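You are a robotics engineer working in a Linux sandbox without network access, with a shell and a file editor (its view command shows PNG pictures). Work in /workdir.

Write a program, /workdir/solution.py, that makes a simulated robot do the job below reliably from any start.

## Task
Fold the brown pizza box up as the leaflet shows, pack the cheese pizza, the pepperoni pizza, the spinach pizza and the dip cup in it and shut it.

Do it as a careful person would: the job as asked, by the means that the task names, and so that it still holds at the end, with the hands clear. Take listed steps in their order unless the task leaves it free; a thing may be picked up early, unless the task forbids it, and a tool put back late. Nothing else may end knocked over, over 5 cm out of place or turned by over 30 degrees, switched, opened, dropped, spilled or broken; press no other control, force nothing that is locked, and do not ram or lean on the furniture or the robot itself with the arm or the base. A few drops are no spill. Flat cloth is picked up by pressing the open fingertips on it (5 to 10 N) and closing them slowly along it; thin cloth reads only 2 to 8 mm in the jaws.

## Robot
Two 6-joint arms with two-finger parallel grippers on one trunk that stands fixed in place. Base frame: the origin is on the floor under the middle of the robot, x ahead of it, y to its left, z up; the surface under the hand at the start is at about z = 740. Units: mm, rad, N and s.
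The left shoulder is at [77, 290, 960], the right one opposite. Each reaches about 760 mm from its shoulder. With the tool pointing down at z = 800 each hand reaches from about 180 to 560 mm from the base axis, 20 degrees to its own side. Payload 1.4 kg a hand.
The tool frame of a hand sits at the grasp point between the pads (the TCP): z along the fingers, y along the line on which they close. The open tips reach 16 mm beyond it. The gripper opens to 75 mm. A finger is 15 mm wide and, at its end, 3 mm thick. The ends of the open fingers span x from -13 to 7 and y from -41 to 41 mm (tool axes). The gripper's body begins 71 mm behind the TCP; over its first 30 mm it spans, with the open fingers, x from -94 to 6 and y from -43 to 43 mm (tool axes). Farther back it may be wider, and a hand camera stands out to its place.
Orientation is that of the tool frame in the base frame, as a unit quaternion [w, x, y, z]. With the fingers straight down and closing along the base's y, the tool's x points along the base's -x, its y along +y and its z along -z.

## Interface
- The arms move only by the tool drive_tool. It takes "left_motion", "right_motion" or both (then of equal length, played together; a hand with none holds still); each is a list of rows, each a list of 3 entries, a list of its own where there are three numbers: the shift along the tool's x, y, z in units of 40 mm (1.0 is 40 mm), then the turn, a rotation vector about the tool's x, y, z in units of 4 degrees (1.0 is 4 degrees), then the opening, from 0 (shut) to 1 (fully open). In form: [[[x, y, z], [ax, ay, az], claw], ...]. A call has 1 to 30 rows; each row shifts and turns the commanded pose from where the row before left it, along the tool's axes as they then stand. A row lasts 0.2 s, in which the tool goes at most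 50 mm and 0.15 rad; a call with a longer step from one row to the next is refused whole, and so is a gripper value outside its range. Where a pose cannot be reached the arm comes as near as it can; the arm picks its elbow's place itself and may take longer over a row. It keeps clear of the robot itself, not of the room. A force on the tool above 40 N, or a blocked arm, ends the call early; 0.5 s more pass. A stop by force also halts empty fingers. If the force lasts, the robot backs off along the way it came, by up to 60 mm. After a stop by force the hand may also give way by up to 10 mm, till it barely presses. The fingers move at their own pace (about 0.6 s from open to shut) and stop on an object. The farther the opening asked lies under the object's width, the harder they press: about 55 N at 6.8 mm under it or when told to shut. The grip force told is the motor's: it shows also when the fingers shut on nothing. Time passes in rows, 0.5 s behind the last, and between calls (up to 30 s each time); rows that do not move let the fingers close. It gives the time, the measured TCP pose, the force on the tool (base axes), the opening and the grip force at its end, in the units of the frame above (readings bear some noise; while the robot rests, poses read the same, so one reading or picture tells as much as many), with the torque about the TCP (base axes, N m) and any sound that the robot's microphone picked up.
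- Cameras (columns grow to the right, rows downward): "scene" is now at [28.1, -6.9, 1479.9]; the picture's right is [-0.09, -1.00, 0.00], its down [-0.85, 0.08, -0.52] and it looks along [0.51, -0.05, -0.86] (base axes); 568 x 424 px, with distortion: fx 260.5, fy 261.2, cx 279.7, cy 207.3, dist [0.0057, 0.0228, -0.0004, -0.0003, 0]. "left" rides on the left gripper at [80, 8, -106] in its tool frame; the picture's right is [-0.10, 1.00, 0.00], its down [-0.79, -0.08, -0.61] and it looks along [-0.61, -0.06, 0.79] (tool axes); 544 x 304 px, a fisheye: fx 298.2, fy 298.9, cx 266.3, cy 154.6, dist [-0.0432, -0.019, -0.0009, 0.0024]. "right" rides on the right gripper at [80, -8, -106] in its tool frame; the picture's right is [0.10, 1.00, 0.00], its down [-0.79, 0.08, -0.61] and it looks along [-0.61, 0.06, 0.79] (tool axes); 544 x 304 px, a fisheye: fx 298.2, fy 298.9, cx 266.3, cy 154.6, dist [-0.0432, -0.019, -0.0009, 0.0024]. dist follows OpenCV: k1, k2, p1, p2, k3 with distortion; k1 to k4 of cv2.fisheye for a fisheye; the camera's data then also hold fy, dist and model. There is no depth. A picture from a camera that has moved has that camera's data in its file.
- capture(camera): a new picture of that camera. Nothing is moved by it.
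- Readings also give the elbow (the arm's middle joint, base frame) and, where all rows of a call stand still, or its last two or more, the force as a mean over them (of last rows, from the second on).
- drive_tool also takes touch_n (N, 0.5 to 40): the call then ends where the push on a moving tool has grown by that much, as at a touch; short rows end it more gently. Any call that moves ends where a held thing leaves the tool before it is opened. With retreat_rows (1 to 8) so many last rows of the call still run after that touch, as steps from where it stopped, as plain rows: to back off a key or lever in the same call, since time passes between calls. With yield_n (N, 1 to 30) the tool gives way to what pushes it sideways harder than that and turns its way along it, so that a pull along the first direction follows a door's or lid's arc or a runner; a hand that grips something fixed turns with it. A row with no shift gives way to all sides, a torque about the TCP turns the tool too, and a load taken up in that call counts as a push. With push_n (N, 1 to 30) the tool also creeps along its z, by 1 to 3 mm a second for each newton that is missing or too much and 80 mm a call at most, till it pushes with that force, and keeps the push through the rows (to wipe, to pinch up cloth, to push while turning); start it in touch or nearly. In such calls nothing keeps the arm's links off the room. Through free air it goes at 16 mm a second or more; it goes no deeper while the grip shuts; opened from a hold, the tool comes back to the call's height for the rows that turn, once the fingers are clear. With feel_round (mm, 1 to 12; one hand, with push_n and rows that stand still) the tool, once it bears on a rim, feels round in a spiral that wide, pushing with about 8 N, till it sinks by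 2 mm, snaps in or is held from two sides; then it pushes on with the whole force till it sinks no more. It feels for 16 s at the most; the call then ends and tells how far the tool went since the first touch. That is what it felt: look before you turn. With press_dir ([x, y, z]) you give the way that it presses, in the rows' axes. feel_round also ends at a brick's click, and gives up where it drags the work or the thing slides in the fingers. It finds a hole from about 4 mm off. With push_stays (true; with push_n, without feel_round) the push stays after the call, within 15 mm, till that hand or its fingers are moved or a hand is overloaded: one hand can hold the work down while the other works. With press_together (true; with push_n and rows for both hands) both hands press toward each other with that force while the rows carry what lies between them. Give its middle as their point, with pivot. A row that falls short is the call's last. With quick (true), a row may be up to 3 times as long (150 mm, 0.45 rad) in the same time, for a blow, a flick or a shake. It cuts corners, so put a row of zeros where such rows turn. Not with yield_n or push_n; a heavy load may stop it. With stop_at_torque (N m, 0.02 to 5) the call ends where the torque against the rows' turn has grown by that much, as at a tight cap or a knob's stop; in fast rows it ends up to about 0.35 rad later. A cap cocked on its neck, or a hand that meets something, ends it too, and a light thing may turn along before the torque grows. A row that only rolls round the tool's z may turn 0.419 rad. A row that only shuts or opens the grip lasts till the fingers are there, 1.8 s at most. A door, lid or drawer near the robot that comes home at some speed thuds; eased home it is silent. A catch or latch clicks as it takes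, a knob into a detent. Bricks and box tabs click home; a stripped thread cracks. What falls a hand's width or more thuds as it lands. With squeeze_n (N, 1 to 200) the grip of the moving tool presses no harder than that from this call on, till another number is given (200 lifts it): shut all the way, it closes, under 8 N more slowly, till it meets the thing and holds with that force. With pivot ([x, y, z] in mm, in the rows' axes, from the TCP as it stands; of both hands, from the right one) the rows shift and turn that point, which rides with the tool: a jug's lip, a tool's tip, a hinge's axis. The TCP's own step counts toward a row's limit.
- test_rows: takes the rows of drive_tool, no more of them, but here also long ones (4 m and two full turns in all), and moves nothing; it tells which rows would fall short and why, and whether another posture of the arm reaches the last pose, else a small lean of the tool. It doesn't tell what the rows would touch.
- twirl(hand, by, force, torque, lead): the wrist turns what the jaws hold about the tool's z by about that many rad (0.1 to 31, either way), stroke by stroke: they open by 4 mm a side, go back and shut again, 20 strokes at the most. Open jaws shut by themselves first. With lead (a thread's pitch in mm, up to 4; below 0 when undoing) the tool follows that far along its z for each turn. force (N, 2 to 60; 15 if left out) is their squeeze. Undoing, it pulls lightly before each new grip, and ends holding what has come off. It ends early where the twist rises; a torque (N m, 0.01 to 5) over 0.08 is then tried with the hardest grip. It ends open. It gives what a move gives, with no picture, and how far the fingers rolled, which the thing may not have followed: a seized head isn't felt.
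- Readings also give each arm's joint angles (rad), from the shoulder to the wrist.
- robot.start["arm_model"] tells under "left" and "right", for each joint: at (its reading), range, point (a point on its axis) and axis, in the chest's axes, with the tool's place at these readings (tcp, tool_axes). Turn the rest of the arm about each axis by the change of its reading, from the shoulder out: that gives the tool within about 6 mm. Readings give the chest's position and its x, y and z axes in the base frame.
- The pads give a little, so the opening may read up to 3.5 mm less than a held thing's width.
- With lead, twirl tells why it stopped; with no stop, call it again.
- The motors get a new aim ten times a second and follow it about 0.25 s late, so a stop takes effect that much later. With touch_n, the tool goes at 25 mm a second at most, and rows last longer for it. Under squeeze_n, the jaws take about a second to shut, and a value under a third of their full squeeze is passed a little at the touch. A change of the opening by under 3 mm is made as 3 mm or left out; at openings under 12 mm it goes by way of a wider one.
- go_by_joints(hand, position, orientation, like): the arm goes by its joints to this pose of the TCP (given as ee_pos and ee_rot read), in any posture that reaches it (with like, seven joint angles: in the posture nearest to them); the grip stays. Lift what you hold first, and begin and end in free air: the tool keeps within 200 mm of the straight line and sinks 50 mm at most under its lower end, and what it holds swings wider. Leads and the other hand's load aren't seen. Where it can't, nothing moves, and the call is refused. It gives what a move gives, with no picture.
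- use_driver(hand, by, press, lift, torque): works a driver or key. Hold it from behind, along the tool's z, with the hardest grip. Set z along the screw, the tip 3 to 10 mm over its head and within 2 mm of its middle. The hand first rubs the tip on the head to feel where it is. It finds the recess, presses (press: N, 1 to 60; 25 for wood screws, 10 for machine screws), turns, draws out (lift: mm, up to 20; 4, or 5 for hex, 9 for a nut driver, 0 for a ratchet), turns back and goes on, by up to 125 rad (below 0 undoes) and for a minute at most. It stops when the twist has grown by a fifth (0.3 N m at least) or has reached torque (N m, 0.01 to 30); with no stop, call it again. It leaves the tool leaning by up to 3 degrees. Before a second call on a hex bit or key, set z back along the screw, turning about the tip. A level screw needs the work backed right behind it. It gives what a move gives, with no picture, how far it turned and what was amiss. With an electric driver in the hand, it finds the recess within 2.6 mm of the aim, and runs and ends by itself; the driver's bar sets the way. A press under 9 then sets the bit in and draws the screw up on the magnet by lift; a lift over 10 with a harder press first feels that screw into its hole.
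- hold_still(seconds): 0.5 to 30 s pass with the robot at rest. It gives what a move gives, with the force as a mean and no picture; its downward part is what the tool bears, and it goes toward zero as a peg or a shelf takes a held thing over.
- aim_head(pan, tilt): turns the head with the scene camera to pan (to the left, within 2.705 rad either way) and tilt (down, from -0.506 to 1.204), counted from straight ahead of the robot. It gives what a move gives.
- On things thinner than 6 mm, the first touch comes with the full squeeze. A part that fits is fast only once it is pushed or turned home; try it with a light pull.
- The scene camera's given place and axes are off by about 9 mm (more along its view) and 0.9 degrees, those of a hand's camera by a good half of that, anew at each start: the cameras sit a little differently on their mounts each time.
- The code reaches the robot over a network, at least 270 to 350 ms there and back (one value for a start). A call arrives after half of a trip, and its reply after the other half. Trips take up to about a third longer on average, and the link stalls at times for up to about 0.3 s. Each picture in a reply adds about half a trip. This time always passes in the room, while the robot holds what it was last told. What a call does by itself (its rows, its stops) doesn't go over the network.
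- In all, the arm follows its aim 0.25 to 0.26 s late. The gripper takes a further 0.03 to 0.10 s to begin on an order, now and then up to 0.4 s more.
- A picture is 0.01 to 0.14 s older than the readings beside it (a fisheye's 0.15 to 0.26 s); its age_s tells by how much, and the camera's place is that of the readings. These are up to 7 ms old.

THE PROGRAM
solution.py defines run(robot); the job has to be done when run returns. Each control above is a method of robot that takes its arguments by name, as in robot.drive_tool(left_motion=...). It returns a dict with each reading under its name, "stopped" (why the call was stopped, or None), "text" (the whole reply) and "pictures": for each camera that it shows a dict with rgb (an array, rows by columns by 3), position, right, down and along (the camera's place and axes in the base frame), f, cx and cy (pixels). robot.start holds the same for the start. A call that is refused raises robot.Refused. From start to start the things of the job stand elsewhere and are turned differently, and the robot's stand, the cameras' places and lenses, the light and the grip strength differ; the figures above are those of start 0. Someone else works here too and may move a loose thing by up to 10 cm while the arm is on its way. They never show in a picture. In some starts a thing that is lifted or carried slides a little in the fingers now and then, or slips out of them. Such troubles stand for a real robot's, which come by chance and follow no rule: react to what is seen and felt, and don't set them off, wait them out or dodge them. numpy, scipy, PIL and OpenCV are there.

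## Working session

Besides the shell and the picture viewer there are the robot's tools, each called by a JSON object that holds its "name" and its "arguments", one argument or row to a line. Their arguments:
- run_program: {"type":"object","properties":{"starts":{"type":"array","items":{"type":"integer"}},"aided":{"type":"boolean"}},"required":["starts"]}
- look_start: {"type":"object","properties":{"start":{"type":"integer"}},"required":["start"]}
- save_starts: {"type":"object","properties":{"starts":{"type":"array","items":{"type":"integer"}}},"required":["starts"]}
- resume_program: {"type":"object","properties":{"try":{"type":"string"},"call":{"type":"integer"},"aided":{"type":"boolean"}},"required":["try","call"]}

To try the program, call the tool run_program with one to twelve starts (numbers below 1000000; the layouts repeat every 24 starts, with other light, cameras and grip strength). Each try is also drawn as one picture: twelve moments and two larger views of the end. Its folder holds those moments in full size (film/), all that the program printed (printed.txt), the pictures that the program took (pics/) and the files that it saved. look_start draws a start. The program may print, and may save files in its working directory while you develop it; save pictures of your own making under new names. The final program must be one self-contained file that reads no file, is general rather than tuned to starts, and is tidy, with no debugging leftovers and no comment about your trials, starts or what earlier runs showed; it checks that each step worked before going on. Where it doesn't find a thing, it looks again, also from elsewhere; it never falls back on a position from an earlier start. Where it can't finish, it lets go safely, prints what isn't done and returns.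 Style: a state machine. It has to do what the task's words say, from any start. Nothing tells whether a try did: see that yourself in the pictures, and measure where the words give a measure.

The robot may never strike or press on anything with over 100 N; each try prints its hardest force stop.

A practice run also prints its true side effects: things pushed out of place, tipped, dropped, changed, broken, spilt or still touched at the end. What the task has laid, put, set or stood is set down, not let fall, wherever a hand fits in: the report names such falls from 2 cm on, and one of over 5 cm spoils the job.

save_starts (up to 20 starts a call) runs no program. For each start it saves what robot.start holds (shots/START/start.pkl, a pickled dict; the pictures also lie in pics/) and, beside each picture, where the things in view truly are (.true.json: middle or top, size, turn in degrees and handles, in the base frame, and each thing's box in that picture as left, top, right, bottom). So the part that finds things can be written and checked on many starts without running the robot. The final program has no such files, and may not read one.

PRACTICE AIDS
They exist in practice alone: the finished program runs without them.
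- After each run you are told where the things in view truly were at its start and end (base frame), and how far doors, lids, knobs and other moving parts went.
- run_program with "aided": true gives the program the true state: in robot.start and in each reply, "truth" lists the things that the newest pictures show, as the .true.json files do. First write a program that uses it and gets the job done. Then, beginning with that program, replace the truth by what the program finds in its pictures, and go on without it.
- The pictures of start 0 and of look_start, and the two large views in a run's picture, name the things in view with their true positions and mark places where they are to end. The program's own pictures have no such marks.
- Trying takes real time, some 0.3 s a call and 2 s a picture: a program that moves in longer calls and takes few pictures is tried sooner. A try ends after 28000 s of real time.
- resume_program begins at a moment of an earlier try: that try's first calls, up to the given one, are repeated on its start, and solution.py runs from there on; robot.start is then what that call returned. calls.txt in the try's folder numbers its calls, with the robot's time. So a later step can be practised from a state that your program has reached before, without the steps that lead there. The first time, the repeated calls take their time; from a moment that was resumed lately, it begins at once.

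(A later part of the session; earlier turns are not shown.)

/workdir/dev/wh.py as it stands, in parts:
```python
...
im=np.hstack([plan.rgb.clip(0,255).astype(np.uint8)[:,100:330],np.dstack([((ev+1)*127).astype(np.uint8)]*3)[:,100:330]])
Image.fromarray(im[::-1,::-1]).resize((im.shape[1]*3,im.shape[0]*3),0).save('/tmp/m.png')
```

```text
truly, parts that move: brown pizza box lid turns from 90 (shut) to 0 (open) degrees: 0 at the start, 0 to 92.1 on the way, 92.1 at the end; brown pizza box left lid wing turns from 90 (shut) to 0 (open) degrees: 0 at the start, 0 to 150.8 on the way, 89.6 at the end; brown pizza box back wall turns from 90 (shut) to 0 (open) degrees: -0 at the start, -0.2 to 90.5 on the way, 87.3 at the end; brown pizza box left back ear turns from 90 (shut) to 0 (open) degrees: 0 at the start, -42 to 148.2 on the way, 89.4 at the end; brown pizza box lid flap turns from 90 (shut) to 0 (open) degrees: 0 at the start, 0 to 107.3 on the way, 87.4 at the end; brown pizza box right lid wing turns from 90 (shut) to 0 (open) degrees: 0 at the start, 0 to 150.9 on the way, 89.9 at the end; brown pizza box right back ear turns from 90 (shut) to 0 (open) degrees: 0 at the start, -70.4 to 144.9 on the way, 89.4 at the end; brown pizza box left front ear turns from 90 (shut) to 0 (open) degrees: -0 at the start, -42.1 to 151.5 on the way, 89.6 at the end
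make_fold: the finger has slipped off the card
make_fold: the finger has slipped off the card
The box is folded, packed and shut.

start 2416: the program ran to its end; ended at 2362 s after 779 calls; force stops 1, the hardest at 40 N; side effects: none; picture: runs/093_start2416/film.png
truly, at the start (base frame, mm): brown pizza box middle [499.0, -128.0, 741.0], turned -18.0 degrees; cheese pizza middle [525.0, 417.0, 760.0], turned 48.0 degrees; brown pizza box inside top [500.0, -127.0, 743.0], turned -18.0 degrees; pepperoni pizza middle [681.0, -421.0, 760.0], turned 112.0 degrees; spinach pizza middle [450.0, 483.0, 760.0], turned 128.0 degrees; dip cup middle [586.0, -391.0, 762.0], turned 72.0 degrees; brown pizza box left front ear middle [351.0, -208.0, 741.0], turned to -0.0 degrees (shut 90.0, open 0.0); brown pizza box left side middle [389.0, -92.0, 741.0], turned to 0.0 degrees (shut 90.0, open 0.0); brown pizza box front wall middle [461.0, -243.0, 741.0], turned to -0.0 degrees (shut 90.0, open 0.0); brown pizza box wall top middle [452.0, -269.0, 741.0], turned to -0.0 degrees (shut 90.0, open 0.0); brown pizza box inner wall middle [444.0, -294.0, 741.0], turned to 0.0 degrees (shut 90.0, open 0.0); brown pizza box left back ear middle [427.0, 22.0, 741.0], turned to 0.0 degrees (shut 90.0, open 0.0); brown pizza box right front ear middle [570.0, -281.0, 741.0], turned to -0.0 degrees (shut 90.0, open 0.0); brown pizza box back wall middle [537.0, -14.0, 741.0], turned to -0.0 degrees (shut 90.0, open 0.0); brown pizza box right side middle [609.0, -165.0, 741.0], turned to 0.0 degrees (shut 90.0, open 0.0); serving board middle [487.0, 450.0, 746.0], turned 48.0 degrees
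truly, at the end (base frame, mm): brown pizza box middle [441.0, -90.0, 741.0], turned -1.0 degrees; serving board middle [487.0, 450.0, 746.0], turned 48.0 degrees; serving board middle [634.0, -406.0, 746.0], turned 72.0 degrees; brown pizza box wall top middle [438.0, -184.0, 790.0], turned to 82.6 degrees (shut 90.0, open 0.0); brown pizza box front wall middle [438.0, -187.0, 766.0], turned to 89.4 degrees (shut 90.0, open 0.0); brown pizza box inner wall middle [438.0, -180.0, 767.0], turned to 96.5 degrees (shut 90.0, open 0.0)
truly, parts that move: brown pizza box left front ear turns from 90 (shut) to 0 (open) degrees: -0 at the start, -57.7 to 150 on the way, 89.6 at the end; brown pizza box left side turns from 90 (shut) to 0 (open) degrees: 0 at the start, -0.3 to 154.4 on the way, 89.3 at the end; brown pizza box front wall turns from 90 (shut) to 0 (open) degrees: -0 at the start, -0 to 90.6 on the way, 89.4 at the end; brown pizza box wall top turns from 90 (shut) to 0 (open) degrees: -0 at the start, -0 to 98.4 on the way, 82.6 at the end; brown pizza box inner wall turns from 90 (shut) to 0 (open) degrees: 0 at the start, 0 to 110.8 on the way, 96.5 at the end; brown pizza box left back ear turns from 90 (shut) to 0 (open) degrees: 0 at the start, -57.7 to 148.4 on the way, 89.5 at the end; brown pizza box right front ear turns from 90 (shut) to 0 (open) degrees: -0 at the start, -70.4 to 146.4 on the way, 89.6 at the end; brown pizza box back wall turns from 90 (shut) to 0 (open) degrees: -0 at the start, -2.2 to 90.6 on the way, 87.4 at the end
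make_fold: the finger has slipped off the card
make_fold: a move ended early: stopped in row 8 (left hand): the force on the tool passed its limit at 40 N (the readings are from after the stop); the commanded pose is now the measured one
make_fold: the finger has slipped off the card
The box is folded, packed and shut.

start 2417: the program ran to its end; ended at 2352 s after 805 calls; force stops 0; side effects: none; picture: runs/093_start2417/film.png
truly, at the start (base frame, mm): brown pizza box middle [476.0, -64.0, 741.0], turned -14.0 degrees; cheese pizza middle [675.0, 439.0, 760.0], turned -103.0 degrees; brown pizza box inside top [476.0, -62.0, 743.0], turned -14.0 degrees; pepperoni pizza middle [669.0, -486.0, 760.0], turned 94.0 degrees; spinach pizza middle [773.0, 417.0, 760.0], turned -23.0 degrees; dip cup middle [588.0, -428.0, 762.0], turned 54.0 degrees; brown pizza box left back ear middle [393.0, 81.0, 741.0], turned to 0.0 degrees (shut 90.0, open 0.0); brown pizza box left side middle [364.0, -36.0, 741.0], turned to 0.0 degrees (shut 90.0, open 0.0); brown pizza box left lid wing middle [431.0, 194.0, 741.0], turned to 0.0 degrees (shut 90.0, open 0.0); brown pizza box left front ear middle [334.0, -155.0, 741.0], turned to -0.0 degrees (shut 90.0, open 0.0); brown pizza box back wall middle [505.0, 53.0, 741.0], turned to -0.0 degrees (shut 90.0, open 0.0); brown pizza box inner wall middle [433.0, -234.0, 741.0], turned to 0.0 degrees (shut 90.0, open 0.0); brown pizza box lid middle [533.0, 165.0, 741.0], turned to 0.0 degrees (shut 90.0, open 0.0); brown pizza box wall top middle [440.0, -208.0, 741.0], turned to -0.0 degrees (shut 90.0, open 0.0); brown pizza box front wall middle [446.0, -181.0, 741.0], turned to -0.0 degrees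 (shut 90.0, open 0.0); brown pizza box lid flap middle [560.0, 273.0, 741.0], turned to 0.0 degrees (shut 90.0, open 0.0)
truly, at the end (base frame, mm): brown pizza box middle [433.0, -96.0, 741.0], turned -1.0 degrees; serving board middle [628.0, -457.0, 746.0], turned 54.0 degrees; brown pizza box wall top middle [431.0, -190.0, 790.0], turned to 81.1 degrees (shut 90.0, open 0.0); brown pizza box front wall middle [431.0, -193.0, 766.0], turned to 89.5 degrees (shut 90.0, open 0.0); brown pizza box inner wall middle [431.0, -186.0, 767.0], turned to 98.0 degrees (shut 90.0, open 0.0)
truly, parts that move: brown pizza box left back ear turns from 90 (shut) to 0 (open) degrees: 0 at the start, -57.9 to 149.2 on the way, 89.4 at the end; brown pizza box left side turns from 90 (shut) to 0 (open) degrees: 0 at the start, 0 to 154.4 on the way, 89.3 at the end; brown pizza box left lid wing turns from 90 (shut) to 0 (open) degrees: 0 at the start, 0 to 154.5 on the way, 91.8 at the end; brown pizza box left front ear turns from 90 (shut) to 0 (open) degrees: -0 at the start, -57.9 to 144.5 on the way, 89.6 at the end; brown pizza box back wall turns from 90 (shut) to 0 (open) degrees: -0 at the start, -0.7 to 90.5 on the way, 87.4 at the end; brown pizza box inner wall turns from 90 (shut) to 0 (open) degrees: 0 at the start, 0 to 110.2 on the way, 98 at the end; brown pizza box lid turns from 90 (shut) to 0 (open) degrees: 0 at the start, -0.1 to 93.2 on the way, 93.2 at the end; brown pizza box wall top turns from 90 (shut) to 0 (open) degrees: -0 at the start, -0 to 98.4 on the way, 81.1 at the end
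make_fold: the finger has slipped off the card
make_fold: the finger has slipped off the card
The box is folded, packed and shut.

start 2418: the program ran to its end; ended at 2198 s after 722 calls; force stops 0; side effects: none; picture: runs/093_start2418/film.png
truly, at the start (base frame, mm): brown pizza box middle [430.0, -139.0, 741.0], turned 22.0 degrees; cheese pizza middle [414.0, 321.0, 760.0], turned 88.0 degrees; brown pizza box inside top [429.0, -137.0, 743.0], turned 22.0 degrees; pepperoni pizza middle [406.0, -433.0, 760.0], turned -71.0 degrees; spinach pizza middle [314.0, 324.0, 760.0], turned 168.0 degrees; dip cup middle [500.0, -469.0, 762.0], turned -111.0 degrees; serving board middle [364.0, 323.0, 746.0], turned 88.0 degrees; brown pizza box left side middle [322.0, -182.0, 741.0], turned to 0.0 degrees (shut 90.0, open 0.0); brown pizza box left back ear middle [277.0, -71.0, 741.0], turned to 0.0 degrees (shut 90.0, open 0.0); brown pizza box left front ear middle [369.0, -295.0, 741.0], turned to -0.0 degrees (shut 90.0, open 0.0); brown pizza box back wall middle [384.0, -27.0, 741.0], turned to -0.0 degrees (shut 90.0, open 0.0); brown pizza box front wall middle [475.0, -250.0, 741.0], turned to -0.0 degrees (shut 90.0, open 0.0); brown pizza box left lid wing middle [241.0, 43.0, 741.0], turned to 0.0 degrees (shut 90.0, open 0.0); brown pizza box wall top middle [485.0, -276.0, 741.0], turned to -0.0 degrees (shut 90.0, open 0.0); brown pizza box inner wall middle [496.0, -301.0, 741.0], turned to 0.0 degrees (shut 90.0, open 0.0); brown pizza box lid flap middle [298.0, 183.0, 741.0], turned to 0.0 degrees (shut 90.0, open 0.0)
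truly, at the end (base frame, mm): brown pizza box middle [414.0, -136.0, 741.0], turned 0.0 degrees; serving board middle [453.0, -451.0, 746.0], turned -111.0 degrees; serving board middle [364.0, 323.0, 746.0], turned 88.0 degrees; brown pizza box wall top middle [413.0, -230.0, 790.0], turned to 89.7 degrees (shut 90.0, open 0.0); brown pizza box front wall middle [413.0, -233.0, 766.0], turned to 89.4 degrees (shut 90.0, open 0.0); brown pizza box inner wall middle [413.0, -226.0, 766.0], turned to 89.4 degrees (shut 90.0, open 0.0); brown pizza box lid flap middle [413.0, -221.0, 768.0], turned to 86.7 degrees (shut 90.0, open 0.0)
truly, parts that move: brown pizza box left side turns from 90 (shut) to 0 (open) degrees: 0 at the start, 0 to 160.1 on the way, 89.3 at the end; brown pizza box left back ear turns from 90 (shut) to 0 (open) degrees: 0 at the start, -76.4 to 147.3 on the way, 89.4 at the end; brown pizza box left front ear turns from 90 (shut) to 0 (open) degrees: -0 at the start, -76.4 to 147 on the way, 89.6 at the end; brown pizza box back wall turns from 90 (shut) to 0 (open) degrees: -0 at the start, -1.3 to 90.6 on the way, 87.5 at the end; brown pizza box front wall turns from 90 (shut) to 0 (open) degrees: -0 at the start, -0.9 to 90.6 on the way, 89.4 at the end; brown pizza box left lid wing turns from 90 (shut) to 0 (open) degrees: 0 at the start, 0 to 172 on the way, 102.7 at the end; brown pizza box wall top turns from 90 (shut) to 0 (open) degrees: -0 at the start, -0 to 98 on the way, 89.7 at the end; brown pizza box inner wall turns from 90 (shut) to 0 (open) degrees: 0 at the start, 0 to 110.6 on the way, 89.4 at the end
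make_fold: the finger has slipped off the card
make_fold: the finger has slipped off the card
The box is folded, packed and shut.

start 2419: the program ran to its end; ended at 2513 s after 823 calls; force stops 0; side effects: none; picture: runs/093_start2419/film.png
truly, at the start (base frame, mm): brown pizza box middle [525.0, -142.0, 741.0], turned 18.0 degrees; cheese pizza middle [516.0, 361.0, 760.0], turned 122.0 degrees; brown pizza box inside top [525.0, -140.0, 743.0], turned 18.0 degrees; pepperoni pizza middle [553.0, -434.0, 760.0], turned 178.0 degrees; spinach pizza middle [431.0, 308.0, 760.0], turned -158.0 degrees; dip cup middle [486.0, -508.0, 762.0], turned 138.0 degrees; brown pizza box left side middle [415.0, -178.0, 741.0], turned to 0.0 degrees (shut 90.0, open 0.0); brown pizza box left back ear middle [378.0, -64.0, 741.0], turned to 0.0 degrees (shut 90.0, open 0.0); brown pizza box left front ear middle [454.0, -294.0, 741.0], turned to -0.0 degrees (shut 90.0, open 0.0); brown pizza box left lid wing middle [350.0, 52.0, 741.0], turned to 0.0 degrees (shut 90.0, open 0.0); brown pizza box lid middle [451.0, 82.0, 741.0], turned to 0.0 degrees (shut 90.0, open 0.0); brown pizza box lid flap middle [416.0, 188.0, 741.0], turned to 0.0 degrees (shut 90.0, open 0.0); brown pizza box back wall middle [487.0, -27.0, 741.0], turned to -0.0 degrees (shut 90.0, open 0.0); brown pizza box front wall middle [563.0, -257.0, 741.0], turned to -0.0 degrees (shut 90.0, open 0.0); brown pizza box wall top middle [572.0, -283.0, 741.0], turned to -0.0 degrees (shut 90.0, open 0.0); brown pizza box inner wall middle [580.0, -308.0, 741.0], turned to 0.0 degrees (shut 90.0, open 0.0)
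truly, at the end (base frame, mm): brown pizza box middle [433.0, -137.0, 741.0], turned -2.0 degrees; cheese pizza middle [391.0, -92.0, 751.0], turned 84.0 degrees; brown pizza box inside top [433.0, -135.0, 743.0], turned -2.0 degrees; pepperoni pizza middle [392.0, -173.0, 751.0], turned -46.0 degrees; spinach pizza middle [480.0, -96.0, 751.0], turned 142.0 degrees; dip cup middle [474.0, -175.0, 753.0], turned 120.0 degrees; serving board middle [519.0, -471.0, 746.0], turned 138.0 degrees; serving board middle [473.0, 334.0, 746.0], turned 122.0 degrees; brown pizza box left front ear middle [367.0, -228.0, 766.0], turned to 89.6 degrees (shut 90.0, open 0.0); brown pizza box wall top middle [430.0, -230.0, 790.0], turned to 79.7 degrees (shut 90.0, open 0.0); brown pizza box front wall middle [430.0, -233.0, 766.0], turned to 89.5 degrees (shut 90.0, open 0.0); brown pizza box inner wall middle [430.0, -226.0, 767.0], turned to 99.3 degrees (shut 90.0, open 0.0); brown pizza box lid flap middle [430.0, -222.0, 769.0], turned to 86.8 degrees (shut 90.0, open 0.0)
truly, parts that move: brown pizza box left side turns from 90 (shut) to 0 (open) degrees: 0 at the start, -0.9 to 158.2 on the way, 89.2 at the end; brown pizza box left back ear turns from 90 (shut) to 0 (open) degrees: 0 at the start, -70.3 to 145.1 on the way, 89.4 at the end; brown pizza box left front ear turns from 90 (shut) to 0 (open) degrees: -0 at the start, -70.3 to 150.5 on the way, 89.6 at the end; brown pizza box left lid wing turns from 90 (shut) to 0 (open) degrees: 0 at the start, 0 to 172 on the way, 87.7 at the end; brown pizza box lid turns from 90 (shut) to 0 (open) degrees: 0 at the start, -1.5 to 92.9 on the way, 92.9 at the end; brown pizza box lid flap turns from 90 (shut) to 0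 (open) degrees: 0 at the start, 0 to 108.7 on the way, 86.8 at the end; brown pizza box back wall turns from 90 (shut) to 0 (open) degrees: -0 at the start, -0.8 to 90.6 on the way, 87.4 at the end; brown pizza box front wall turns from 90 (shut) to 0 (open) degrees: -0 at the start, -0 to 90.6 on the way, 89.5 at the end
make_fold: the finger has slipped off the card
make_fold: the finger has slipped off the card
make_fold: the finger has slipped off the card
make_fold: the finger has slipped off the card
make_fold: the finger has slipped off the card
The box is folded, packed and shut.

start 2421: the program ran to its end; ended at 1986 s after 632 calls; force stops 0; side effects: none; picture: runs/093_start2421/film.png
truly, at the start (base frame, mm): brown pizza box middle [492.0, -14.0, 741.0], turned 167.0 degrees; cheese pizza middle [494.0, 420.0, 760.0], turned 104.0 degrees; brown pizza box inside top [492.0, -16.0, 743.0], turned 167.0 degrees; pepperoni pizza middle [419.0, -482.0, 760.0], turned -36.0 degrees; spinach pizza middle [397.0, 395.0, 760.0], turned -176.0 degrees; dip cup middle [516.0, -458.0, 762.0], turned -76.0 degrees; brown pizza box right lid wing middle [336.0, -224.0, 741.0], turned to 0.0 degrees (shut 90.0, open 0.0); brown pizza box right back ear middle [353.0, -106.0, 741.0], turned to 0.0 degrees (shut 90.0, open 0.0); brown pizza box lid middle [440.0, -244.0, 741.0], turned to 0.0 degrees (shut 90.0, open 0.0); brown pizza box back wall middle [465.0, -132.0, 741.0], turned to -0.0 degrees (shut 90.0, open 0.0); brown pizza box right side middle [379.0, 12.0, 741.0], turned to 0.0 degrees (shut 90.0, open 0.0); brown pizza box lid flap middle [415.0, -353.0, 741.0], turned to 0.0 degrees (shut 90.0, open 0.0); brown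 pizza box left lid wing middle [542.0, -271.0, 741.0], turned to 0.0 degrees (shut 90.0, open 0.0); brown pizza box left back ear middle [578.0, -157.0, 741.0], turned to 0.0 degrees (shut 90.0, open 0.0); serving board middle [445.0, 407.0, 746.0], turned 104.0 degrees; brown pizza box left side middle [605.0, -40.0, 741.0], turned to 0.0 degrees (shut 90.0, open 0.0)
truly, at the end (base frame, mm): brown pizza box middle [401.0, 76.0, 741.0], turned 180.0 degrees; serving board middle [467.0, -470.0, 746.0], turned -76.0 degrees; serving board middle [445.0, 407.0, 746.0], turned 104.0 degrees; brown pizza box wall top middle [402.0, 169.0, 790.0], turned to 88.3 degrees (shut 90.0, open 0.0); brown pizza box front wall middle [402.0, 173.0, 766.0], turned to 89.4 degrees (shut 90.0, open 0.0); brown pizza box inner wall middle [402.0, 165.0, 766.0], turned to 90.8 degrees (shut 90.0, open 0.0); brown pizza box lid flap middle [402.0, 161.0, 768.0], turned to 86.4 degrees (shut 90.0, open 0.0)
truly, parts that move: brown pizza box right lid wing turns from 90 (shut) to 0 (open) degrees: 0 at the start, 0 to 157.8 on the way, 94 at the end; brown pizza box right back ear turns from 90 (shut) to 0 (open) degrees: 0 at the start, -72.2 to 148.8 on the way, 89.4 at the end; brown pizza box lid turns from 90 (shut) to 0 (open) degrees: 0 at the start, -1.7 to 93.2 on the way, 93.2 at the end; brown pizza box back wall turns from 90 (shut) to 0 (open) degrees: -0 at the start, -1.7 to 90.6 on the way, 87.4 at the end; brown pizza box right side turns from 90 (shut) to 0 (open) degrees: 0 at the start, 0 to 158.8 on the way, 89.3 at the end; brown pizza box lid flap turns from 90 (shut) to 0 (open) degrees: 0 at the start, 0 to 111 on the way, 86.4 at the end; brown pizza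 box left lid wing turns from 90 (shut) to 0 (open) degrees: 0 at the start, 0 to 161.1 on the way, 95 at the end; brown pizza box left back ear turns from 90 (shut) to 0 (open) degrees: 0 at the start, -64.9 to 150.5 on the way, 89.4 at the end
The box is folded, packed and shut.
```

```bash
cd /workdir; ls runs/093_start2401 runs/093_start2401/film; ls runs/093_start2401/pics | tail -12; cat > dev/fin.py <<'P'
# fin.py run: the last two hand views and the last open-box scene view of each try
import sys,glob,json,numpy as np,cv2
from PIL import Image
for part,ds in enumerate(np.array_split(sorted(glob.glob(f'/workdir/runs/{sys.argv[1]}_start*')),2)):
    rows=[]
    for d in ds:
        pics=sorted(glob.glob(d+'/pics/*.png'),key=lambda f:int(f.split('/')[-1].split('_')[0]))
        hands=[f for f in pics if 'scene' not in f][-2:]; scene=[f for f in pics if 'scene' in f]
        ims=[np.array(Image.open(f).convert('RGB'))[0:250,62:482] for f in hands]
        s=np.array(Image.open(scene[-1]).convert('RGB'))[140:265,180:390]; ims.append(cv2.resize(s,(420,250),interpolation=cv2.INTER_CUBIC))
        r=np.hstack(ims).copy(); cv2.putText(r,d[-4:],(5,22),0,.7,(255,255,0),2); rows.append(r)
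    Image.fromarray(np.vstack(rows)).save(f'/tmp/fin{part}.png')
P
python3 dev/fin.py 093
```

```text
runs/093_start2401:
calls.txt
film
film.png
pics
printed.txt
solution.py

runs/093_start2401/film:
00_0s.png
01_99s.png
02_214s.png
03_500s.png
04_709s.png
05_926s.png
06_1178s.png
07_1404s.png
08_1577s.png
09_1682s.png
10_1807s.png
11_2003s.png
663_scene.json
663_scene.png
666_right.json
666_right.png
670_right.json
670_right.png
677_scene.json
677_scene.png
680_right.json
680_right.png
684_right.json
684_right.png
```

View /tmp/fin0.png

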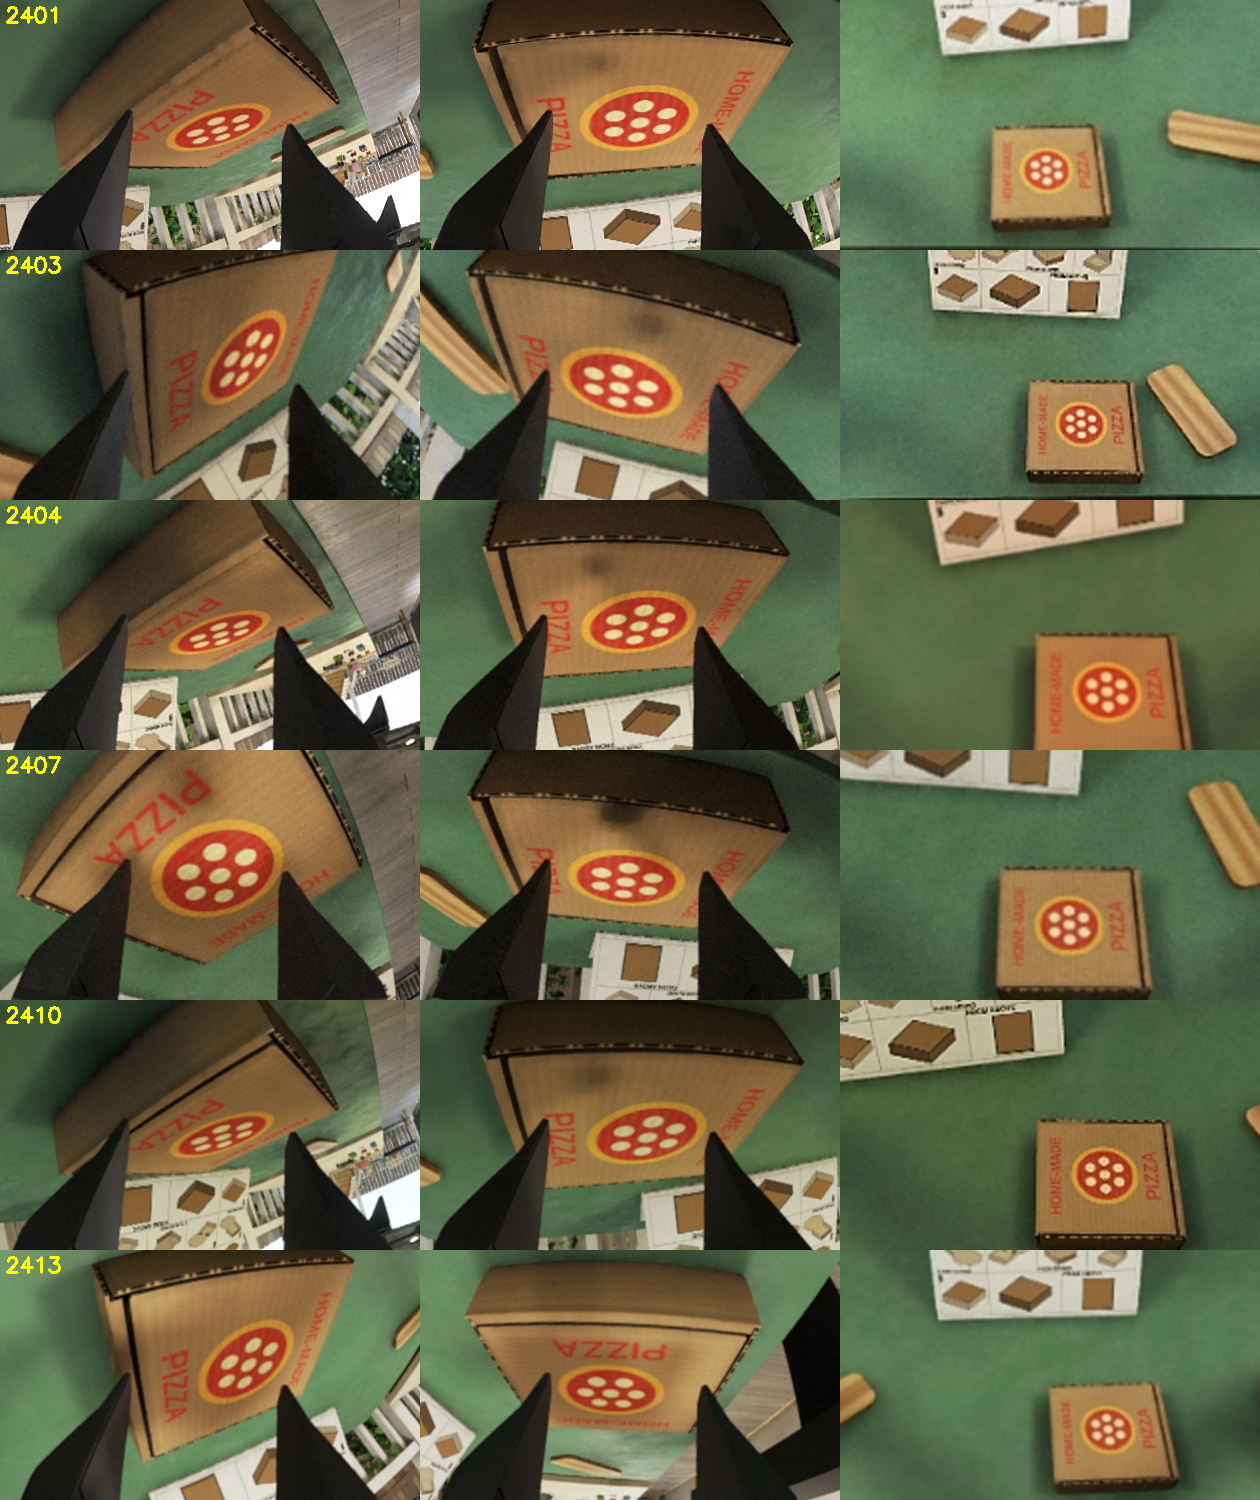

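View /tmp/fin1.png

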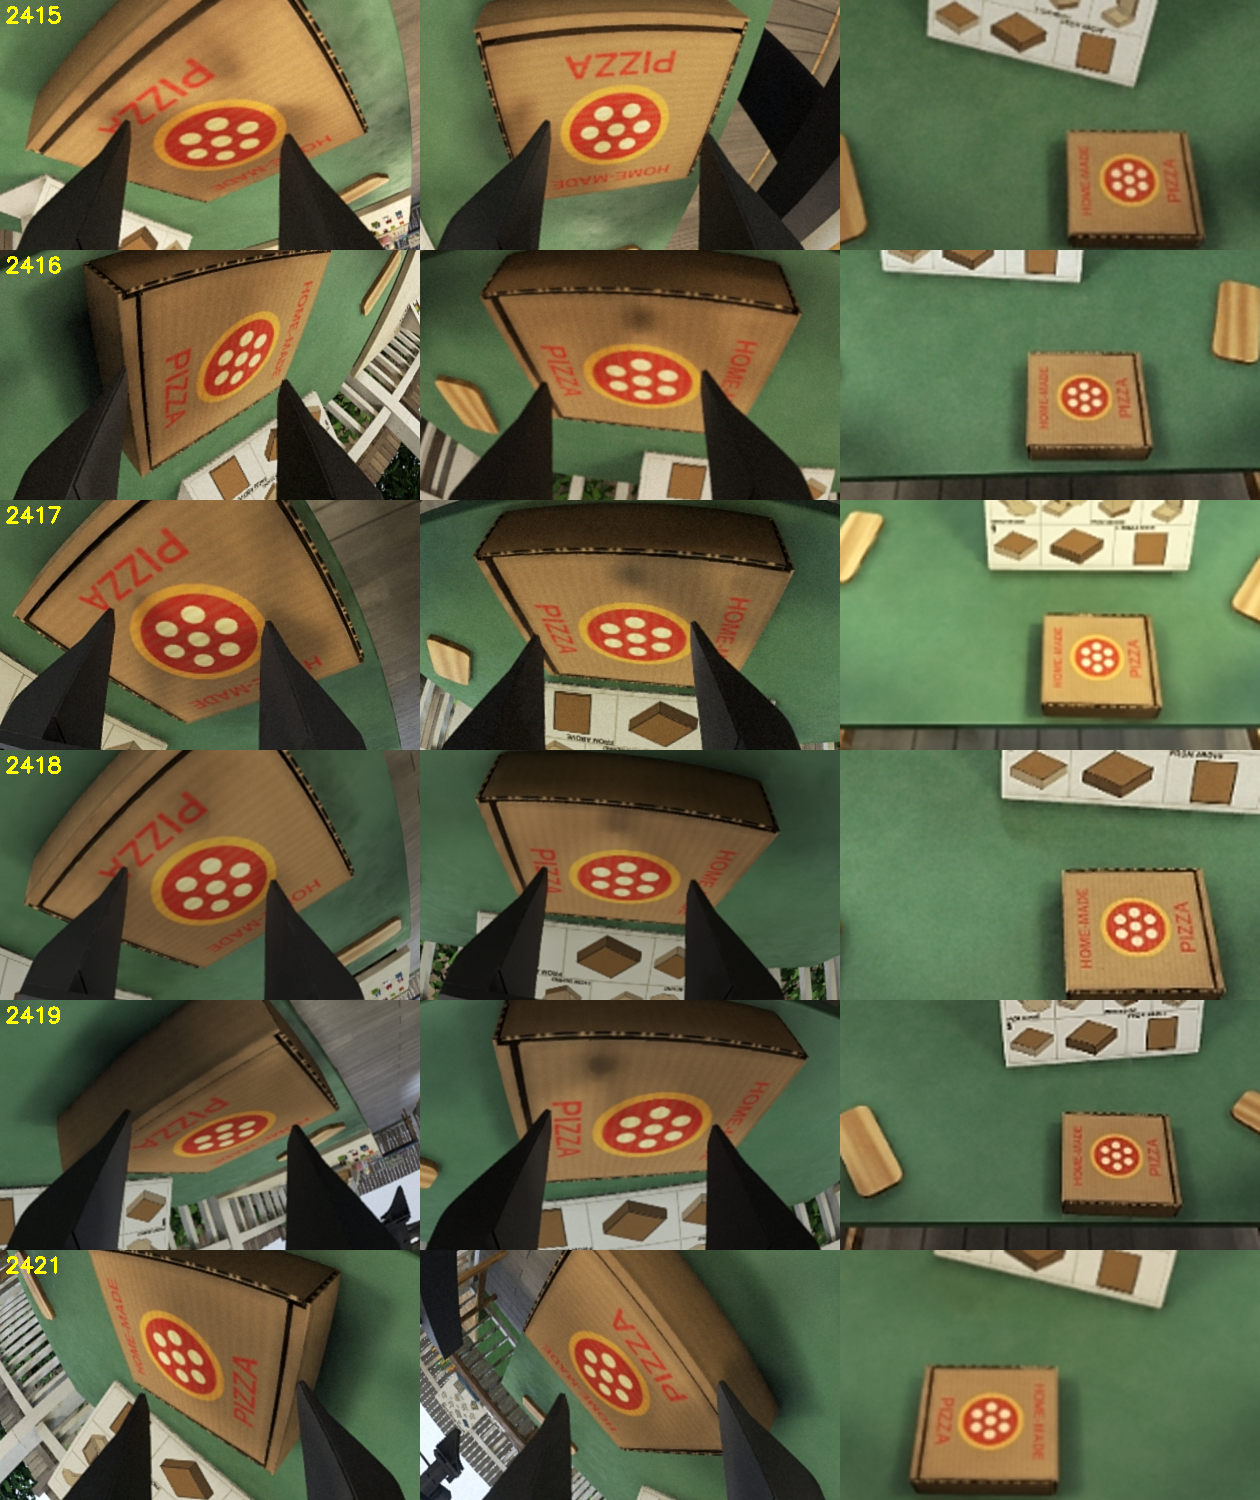

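```bash
cd /workdir; cat > dev/fill.py <<'P'
# fill.py run: the box from the scene camera with the lid raised (last scene view before shutting)
import sys,glob,json,numpy as np,cv2,re
from PIL import Image
ims=[]
for d in sorted(glob.glob(f'/workdir/runs/{sys.argv[1]}_start*')):
    pics=sorted(glob.glob(d+'/pics/*scene.png'),key=lambda f:int(f.split('/')[-1].split('_')[0]))
    s=np.array(Image.open(pics[int(sys.argv[2]) if len(sys.argv)>2 else -4]).convert('RGB'))[150:290,190:400]
    r=cv2.resize(s,None,fx=1.8,fy=1.8,interpolation=cv2.INTER_CUBIC); cv2.putText(r,d[-4:],(5,22),0,.7,(255,255,0),2); ims.append(r)
while len(ims)%4: ims.append(ims[0]*0)
Image.fromarray(np.vstack([np.hstack(ims[i:i+4]) for i in range(0,len(ims),4)])).save('/tmp/m.png')
P
python3 dev/fill.py 093; for d in runs/091_start*; do echo -n "${d: -4}: "; grep -o "^#[0-9]* [a-z]* *TRUE.*\|^#[0-9]* == .*" $d/detail.txt | grep -E "wall top|== (tuck|seat|shut|press_lid|pack)" | sed -E "s/.*== ([a-z_]+).*/\1/; s/^#([0-9]+) ([a-z]*) .*'wall top': ([0-9]+).*/\2\3/" | tr '\n' ' '; grep -c "click" $d/detail.txt; done
```

```text
1200: over93 56 tuck over91 pack pack pack pack shut press_lid 2
1202: over94 56 tuck over90 pack pack pack pack shut press_lid 2
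1205: over81 48 tuck over86 pack pack pack pack shut press_lid 2
1206: over78 47 tuck over91 pack pack pack pack pack shut press_lid 2
1208: over97 57 tuck over90 pack pack pack pack shut press_lid 2
1209: over97 57 tuck over90 pack pack pack pack shut press_lid 2
1211: over98 58 tuck over81 pack pack pack pack shut press_lid 2
1212: over97 58 tuck over77 79 seat over88 pack pack pack pack shut press_lid 1
1214: over90 54 tuck over79 pack pack pack pack shut press_lid 2
1220: over77 46 tuck over90 pack pack pack pack pack pack pack pack pack pack pack 2
1222: over93 55 tuck over79 over87 pack pack pack pack shut press_lid 2
1223: over93 56 tuck over90 pack pack pack pack shut press_lid 2
```

View /tmp/m.png

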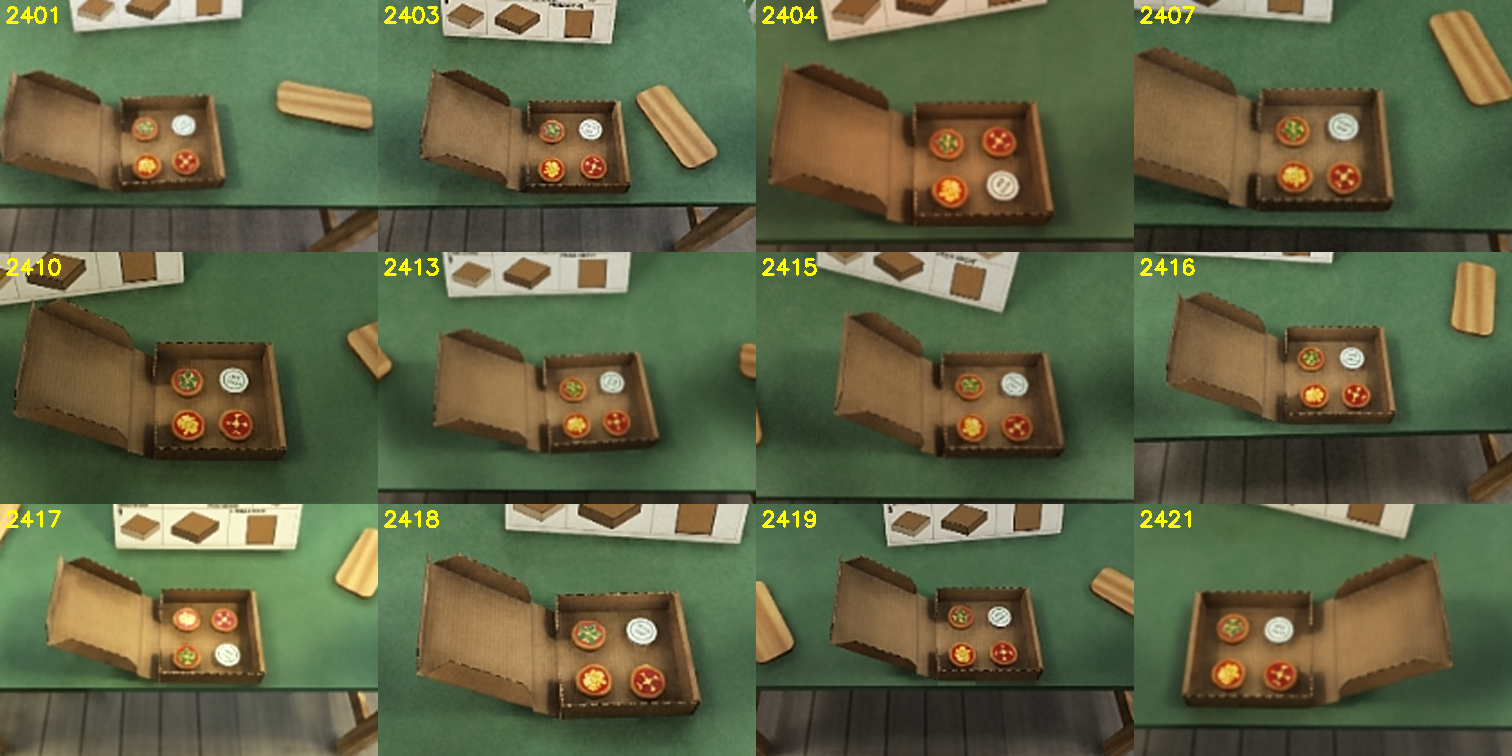

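```bash
cd /workdir; grep -l "== seat" runs/*/detail.txt | tr '\n' ' '; echo; for f in $(grep -l "== seat" runs/*/detail.txt | tail -4); do echo $f; sed -n '/== seat/,/== /p' $f | grep -v "whereabouts\|place\| fit " | cut -c1-190 | tail -9; done; sed -n '/== tuck/,/== seat/p' runs/091_start1212/detail.txt | grep "bend\|TRUE" | cut -c1-170
```

```text
runs/074_start2/detail.txt runs/085_start3/detail.txt runs/088_start11/detail.txt runs/088_start12/detail.txt runs/088_start4/detail.txt runs/088_start6/detail.txt runs/088_start8/detail.txt runs/090_start19/detail.txt runs/091_start1212/detail.txt 
runs/088_start6/detail.txt
#299 land r aim [ -0. -91.  57.] off [-1.1 -2.3  1.3] f [0. 0. 0.] load [ 0.2  0.8 -2.2] F [-0.1  0.5  2.4] w 59.7 
#300 land r aim [ -0. -91.  51.] off [-0.  -2.1  1.8] f [0. 0. 0.] load [ 0.4  0.9 -3.3] F [ 1.1 -0.   2.6] w 59.7 
#301 land r aim [ -0.  -91.   49.3] off [-0.1 -1.9  1. ] f [0. 0. 0.] load [ 0.1  0.8 -1.7] F [-0.6 -1.3  3.4] w 59.7 
#302 land r aim [ -0.  -91.   47.6] off [-0.1 -2.4  2.5] f [0. 0. 0.] load [ 0.8  1.1 -4.9] F [2.6 1.3 7.5] w 59.7 
#303 press r aim [ -0.  -91.   50.3] off [-5.7 -2.7 -4. ] f [  0.   0. -32.] load [ -1.    0.  -23.3] F [ 4.5 -0.5 27.3] w 59.3 click, click
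#304 bear_down r aim [ -0.  -91.   46.9] off [-6.4 -3.2 -3.7] f [  0.   0. -32.] load [ -0.8   0.2 -24.1] F [ 4.1  0.4 29.4] w 59.3 
#305 bear_down r aim [ -0.  -91.   44.3] off [-6.7 -3.3 -2.3] f [  0.   0. -32.] load [ -0.2   0.4 -27.2] F [ 3.2 -1.1 33.7] w 59.3 
#306 let_up r aim [ -0.  -91.   74.3] off [-0.4 -1.4 -2.5] f [0. 0. 0.] load [-0.8  0.4  6.2] F [ 0.   0.3 -3. ] w 59.7 
#308 == ear t=927
runs/088_start8/detail.txt
#269 land r aim [  0. -91.  57.] off [-0.7 -1.6  0.5] f [0. 0. 0.] load [ 0.5  0.8 -2.2] F [-0.  -0.2  1.9] w 59.5 
#270 land r aim [  0. -91.  51.] off [-1.3 -1.3 -0. ] f [0. 0. 0.] load [ 0.2  0.5 -0.6] F [0.  0.6 2.5] w 59.5 
#271 land r aim [  0.  -91.   49.3] off [-1.7 -1.6  0.6] f [0. 0. 0.] load [ 0.5  0.7 -2.4] F [-2.6 -0.1  3.7] w 59.5 
#272 land r aim [  0.  -91.   47.6] off [-1.9 -1.2  1.8] f [0. 0. 0.] load [ 1.   0.7 -5.3] F [-4.3 -1.8  8.4] w 59.5 click, click
#273 press r aim [ -0.  -91.   49.6] off [-6.7 -3.  -4.2] f [  0.   0. -32.] load [ -0.6  -0.1 -22.6] F [ 4.3 -0.8 27.4] w 59.1 
#274 bear_down r aim [ -0.  -91.   46.1] off [-7.7 -3.2 -2.8] f [  0.   0. -32.] load [  0.1   0.1 -26.7] F [ 1.2 -1.  31.6] w 59.1 
#275 bear_down r aim [ -0.  -91.   44.7] off [-7.8 -3.3 -1.6] f [  0.   0. -32.] load [  0.4   0.3 -29.8] F [ 0.9 -1.5 34.2] w 59.1 
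#276 let_up r aim [ -0.  -91.   74.7] off [ 0.3  0.3 -3. ] f [0. 0. 0.] load [-0.9 -0.5  7.3] F [ 0.   0.9 -2.3] w 59.5 
#278 == ear t=827
runs/090_start19/detail.txt
#381 == seat t=1105
#383 land r aim [ -0. -91.  57.] off [-0.2  2.7  0.6] f [0. 0. 0.] load [ 0.3 -1.1 -1.6] F [ 0.1 -0.7  2.1] w 60.0 
#384 land r aim [ -0. -91.  51.] off [-0.8  2.3  0.4] f [0. 0. 0.] load [ 0.4 -0.9 -1.2] F [ 0.1 -0.2  2.4] w 60.0 
#385 land r aim [ -0.  -91.   49.3] off [-0.9  2.6  0.5] f [0. 0. 0.] load [ 0.4 -1.  -1.3] F [5.7 0.4 7.7] w 60.0 click, click
#386 press r aim [ -0.1 -91.   49.9] off [-4.8  2.1 -4.7] f [  0.   0. -32.] load [  0.   -1.1 -21.4] F [ 3.  -0.5 26.3] w 59.7 
#387 bear_down r aim [ -0.1 -91.   45.9] off [-6.4  1.9 -3.8] f [  0.   0. -32.] load [  0.4  -1.  -23.8] F [ 5.5  0.7 29. ] w 59.7 
#388 bear_down r aim [ -0.1 -91.   43.1] off [-6.7  2.3 -1.7] f [  0.   0. -32.] load [  0.8  -0.9 -29.3] F [ 3.4 -0.2 34.1] w 59.7 
#389 let_up r aim [ -0.1 -91.   73.1] off [-1.2  1.4 -4.9] f [0. 0. 0.] load [-0.2 -0.9 11. ] F [ 0.6 -0.2 -2.3] w 60.0 
#391 == ear t=1132
runs/091_start1212/detail.txt
#287 land r aim [ -0. -91.  57.] off [-0.2 -0.6  0.7] f [0. 0. 0.] load [ 0.4  0.3 -2.2] F [-0.7  0.1  1.9] w 59.5 
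#288 land r aim [ -0. -91.  51.] off [-0.8 -0.2  0.7] f [0. 0. 0.] load [ 0.4  0.1 -2.1] F [-0.8  0.6  2.1] w 59.5 
#289 land r aim [ -0.  -91.   49.3] off [-1.2 -0.8  0.8] f [0. 0. 0.] load [ 0.4  0.3 -2.5] F [-4.6 -1.2  3.7] w 59.5 
#290 land r aim [ -0.  -91.   47.6] off [-1.4 -0.9  2.1] f [0. 0. 0.] load [ 1.2  0.6 -6.2] F [-4.3 -1.6  7.7] w 59.5 
#291 press r aim [ -0.1 -91.   49.9] off [-7.4 -1.9 -4.9] f [  0.   0. -32.] load [ -0.9  -0.4 -21.2] F [ 5.8 -0.7 28.1] w 59.3 click, click
#292 bear_down r aim [ -0.1 -91.   46.2] off [-8.  -2.1 -3.8] f [  0.   0. -32.] load [ -0.3  -0.2 -24.3] F [ 3.9  0.8 29.2] w 59.3 
#293 bear_down r aim [ -0.1 -91.   43.6] off [-8.1 -2.1 -1.8] f [  0.   0. -32.] load [  0.4   0.  -29.6] F [ 3.6  0.3 34.1] w 59.3 
#294 let_up r aim [ -0.1 -91.   73.6] off [-0.   0.  -4.1] f [0. 0. 0.] load [-1.5 -0.6  9.7] F [-0.1  0.2 -3.7] w 59.5 
#296 == ear t=913
#262 bend r aim [  -0.  -123.5   82.2] off [0.3 2.3 0. ] f [0. 0. 0.] load [-0.4 -1.2  2.4] F [-0.4 -0.4  2.4] w 59.8 
#262 bend l aim [  0.  120.    3.2] off [-1.5  3.1 -2.5] f [  0.   0. -20.] load [ -0.4  -0.5 -20.1] F [-0.1  1.8 22.1] w 59.8 
#263 bend r aim [ -0.  -56.6  48.6] off [-1.9 -0.1 -1.5] f [-0.   1.7 -4.9] load [ 0.2  1.2 -1.9] F [-2.7 -2.6  3.5] w 59.5 
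#263 bend l aim [  0.  120.    3.2] off [-1.6  2.5 -1.9] f [  0.  -1. -20.] load [ -0.2  -1.2 -19.2] F [ 1.   2.5 19.8] w 59.8 
#264 bend r aim [ -0. -60.  34.] off [-2.   6.1 -3.3] f [-0.  1. -8.] load [-0.8 -2.1  1.6] F [-3.5 -2.   5.8] w 56.7 
#264 bend l aim [  0.  120.    3.2] off [-1.8  2.8 -2.2] f [  0.   -0.6 -20. ] load [ -0.4  -0.5 -18.9] F [ 2.5  1.5 22.3] w 59.8 
#266 bend r aim [ -0.  -74.3  19.4] off [-2.1  5.1 -4.5] f [ -0.   4. -13.] load [-0.2  2.8 -6.1] F [ 1.8 -1.6  6.2] w 31.7 
#266 bend l aim [  0.  120.    3.2] off [-2.   2.4 -2.5] f [  0.   -2.4 -20. ] load [ -0.5  -1.8 -17.5] F [ 3.   4.7 22.4] w 59.8 
#267 bend r aim [  1.9 -96.   26.5] off [-2.5  4.6 -4.4] f [ -0.   5. -12.] load [-0.5  4.7 -3. ] F [ 2.7 -4.8  7.3] w 14.3 
#267 bend l aim [  0.  120.    3.2] off [-1.8  2.3 -2.4] f [  0.  -3. -20.] load [ -0.4  -2.5 -17.7] F [-0.4  4.1 23.1] w 59.8 
#268 bend r aim [   1.9 -100.    27.5] off [-3.8  8.  -7.3] f [ -0.   3. -18.] load [-0.8  4.9 -1.8] F [  0.6 -12.1  15.3] w 18.2 
#268 bend l aim [  0.  120.    3.2] off [-2.3  2.9 -2.8] f [  0.   -1.8 -20. ] load [ -0.6  -1.  -16.8] F [ 3.   3.4 22.7] w 59.5 
#269 bend r aim [   1.9 -100.    27.5] off [-3.4  7.3 -7.3] f [ -0.   3. -18.] load [-0.1  3.2 -8.3] F [-0.2 -5.8 11.4] w 19.5 
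#269 bend l aim [  0.  120.    3.2] off [-2.3  2.8 -2.7] f [  0.   -1.8 -20. ] load [ -0.6  -0.9 -16.8] F [ 3.2  3.3 23. ] w 59.5 
#270 bend r aim [   1.9 -100.    27.5] off [-3.3  7.3 -7.3] f [ -0.   3. -18.] load [-0.3  3.  -8.8] F [ 0.3 -6.4 11.3] w 20.0 
#270 bend l aim [  0.  120.    3.2] off [-2.3  2.8 -2.7] f [  0.   -1.8 -20. ] load [ -0.8  -0.6 -16.1] F [ 2.6  3.9 22.9] w 59.5 
#271 over TRUE [399. -91.   2.] 0 {'near front ear': 90, 'far front ear': 90, 'front wall': 90, 'wall top': 77, 'inner wall': 103}
#273 bend r aim [ -7.4 -83.3  60.4] off [-1.8  1.5 -4.3] f [0. 0. 0.] load [-0.8  0.6  5.1] F [ 1.9 -0.5 -3.3] w 37.7 
#273 bend l aim [  0.  120.    3.2] off [-2.2  3.2 -2.4] f [  0.   0. -20.] load [ -0.5   0.2 -18.2] F [ 0.6  2.7 21.8] w 59.5 
#285  TRUE [399. -91.   2.] 0 {'wall top': 79, 'inner wall': 100}
```

```bash
cd /workdir; ls *.png *.md *.txt 2>/dev/null; ls dev; find . -iname "*leaf*" | head; ls runs | sed 's/_start.*//' | uniq -c | awk '{printf "%s:%s ",$2,$1}'; ls runs/00[1-3]*/pics | head -50
```

```text
D.npy
angles.py
arc.py
b.sh
base.py
bot.py
box.py
cam.py
ck.py
clean.sh
crop.py
d.sh
dry.py
e1.py
e10.py
e11.py
e2.py
e3.py
e4.py
e5.py
e6.py
e7.py
e8.py
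e9.py
e_pry.py
ear.py
ed.py
ev.py
exp.py
fake.py
fill.py
fin.py
fitguard.py
fitpair.py
fitpair2.py
fitpair3.py
fitpair4.py
fitpair5.py
hook.py
ins.py
kin.py
kn.py
last.sh
lib0.py
lk.py
loc.py
loc2.py
lv.py
mk.sh
model.py
mont.py
ncc.py
off.py
p.sh
pry.py
pv.py
rm.py
sd.py
se.py
sg.py
sh.sh
tr.sh
v3.py
vv.py
vz.py
w.sh
wh.py
wing.py
x.sh
003:1 004:1 005:1 006:1 007:1 008:1 009:1 010:1 011:1 012:1 013:1 014:1 015:1 016:1 017:1 018:1 019:1 020:1 021:1 022:1 023:1 024:1 025:1 026:1 027:1 028:1 029:2 030:1 031:1 032:1 033:1 034:1 035:1 036:1 037:1 038:1 039:1 040:1 041:1 042:1 043:1 044:1 045:1 046:1 047:1 048:1 049:1 050:1 051:1 052:1 053:1 054:1 055:1 056:1 057:1 058:1 059:1 060:1 061:1 062:1 063:1 064:1 065:1 066:1 067:1 068:1 069:1 071:2 072:6 073:8 074:7 075:1 076:7 077:1 078:1 079:1 080:1 081:1 082:1 083:1 084:3 085:8 086:1 087:5 088:12 089:1 090:12 091:12 092:1 093:12 000_left.json
000_left.png
000_right.json
000_right.png
000_scene.json
000_scene.png
002_scene.json
002_scene.png
004_right.json
004_right.png
007_right.json
007_right.png
009_right.json
009_right.png
011_right.json
011_right.png
015_left.json
015_left.png
018_left.json
018_left.png
019_right.json
019_right.png
020_scene.json
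020_scene.png
```

```bash
cd /workdir; python3 - <<'P'
from PIL import Image
import glob,numpy as np
fs=sorted(glob.glob('runs/00[345]*/pics/*.png'))
sc=[]
for f in fs:
    a=np.array(Image.open(f).convert('RGB')).astype(int)
    w=((a.min(2)>150)&(np.ptp(a,axis=2)<45)).mean(); sc.append((w,f))
sc.sort(reverse=True); print(sc[:6])
ims=[Image.open(f).convert('RGB').resize((816,456),Image.BICUBIC) for _,f in sc[:4]]
W=Image.new('RGB',(1632,912))
for i,im in enumerate(ims): W.paste(im.rotate(180),(816*(i%2),456*(i//2)))
W.save('/tmp/m.png')
P
```

```text
[(np.float64(0.37230311532507737), 'runs/003_start4/pics/004_right.png'), (np.float64(0.3282761706656347), 'runs/003_start4/pics/007_right.png'), (np.float64(0.19253670608557003), 'runs/003_start4/pics/020_scene.png'), (np.float64(0.1897546837629551), 'runs/003_start4/pics/000_scene.png'), (np.float64(0.17754285144831253), 'runs/005_start12/pics/021_scene.png'), (np.float64(0.17071236380547436), 'runs/005_start12/pics/019_scene.png')]
```

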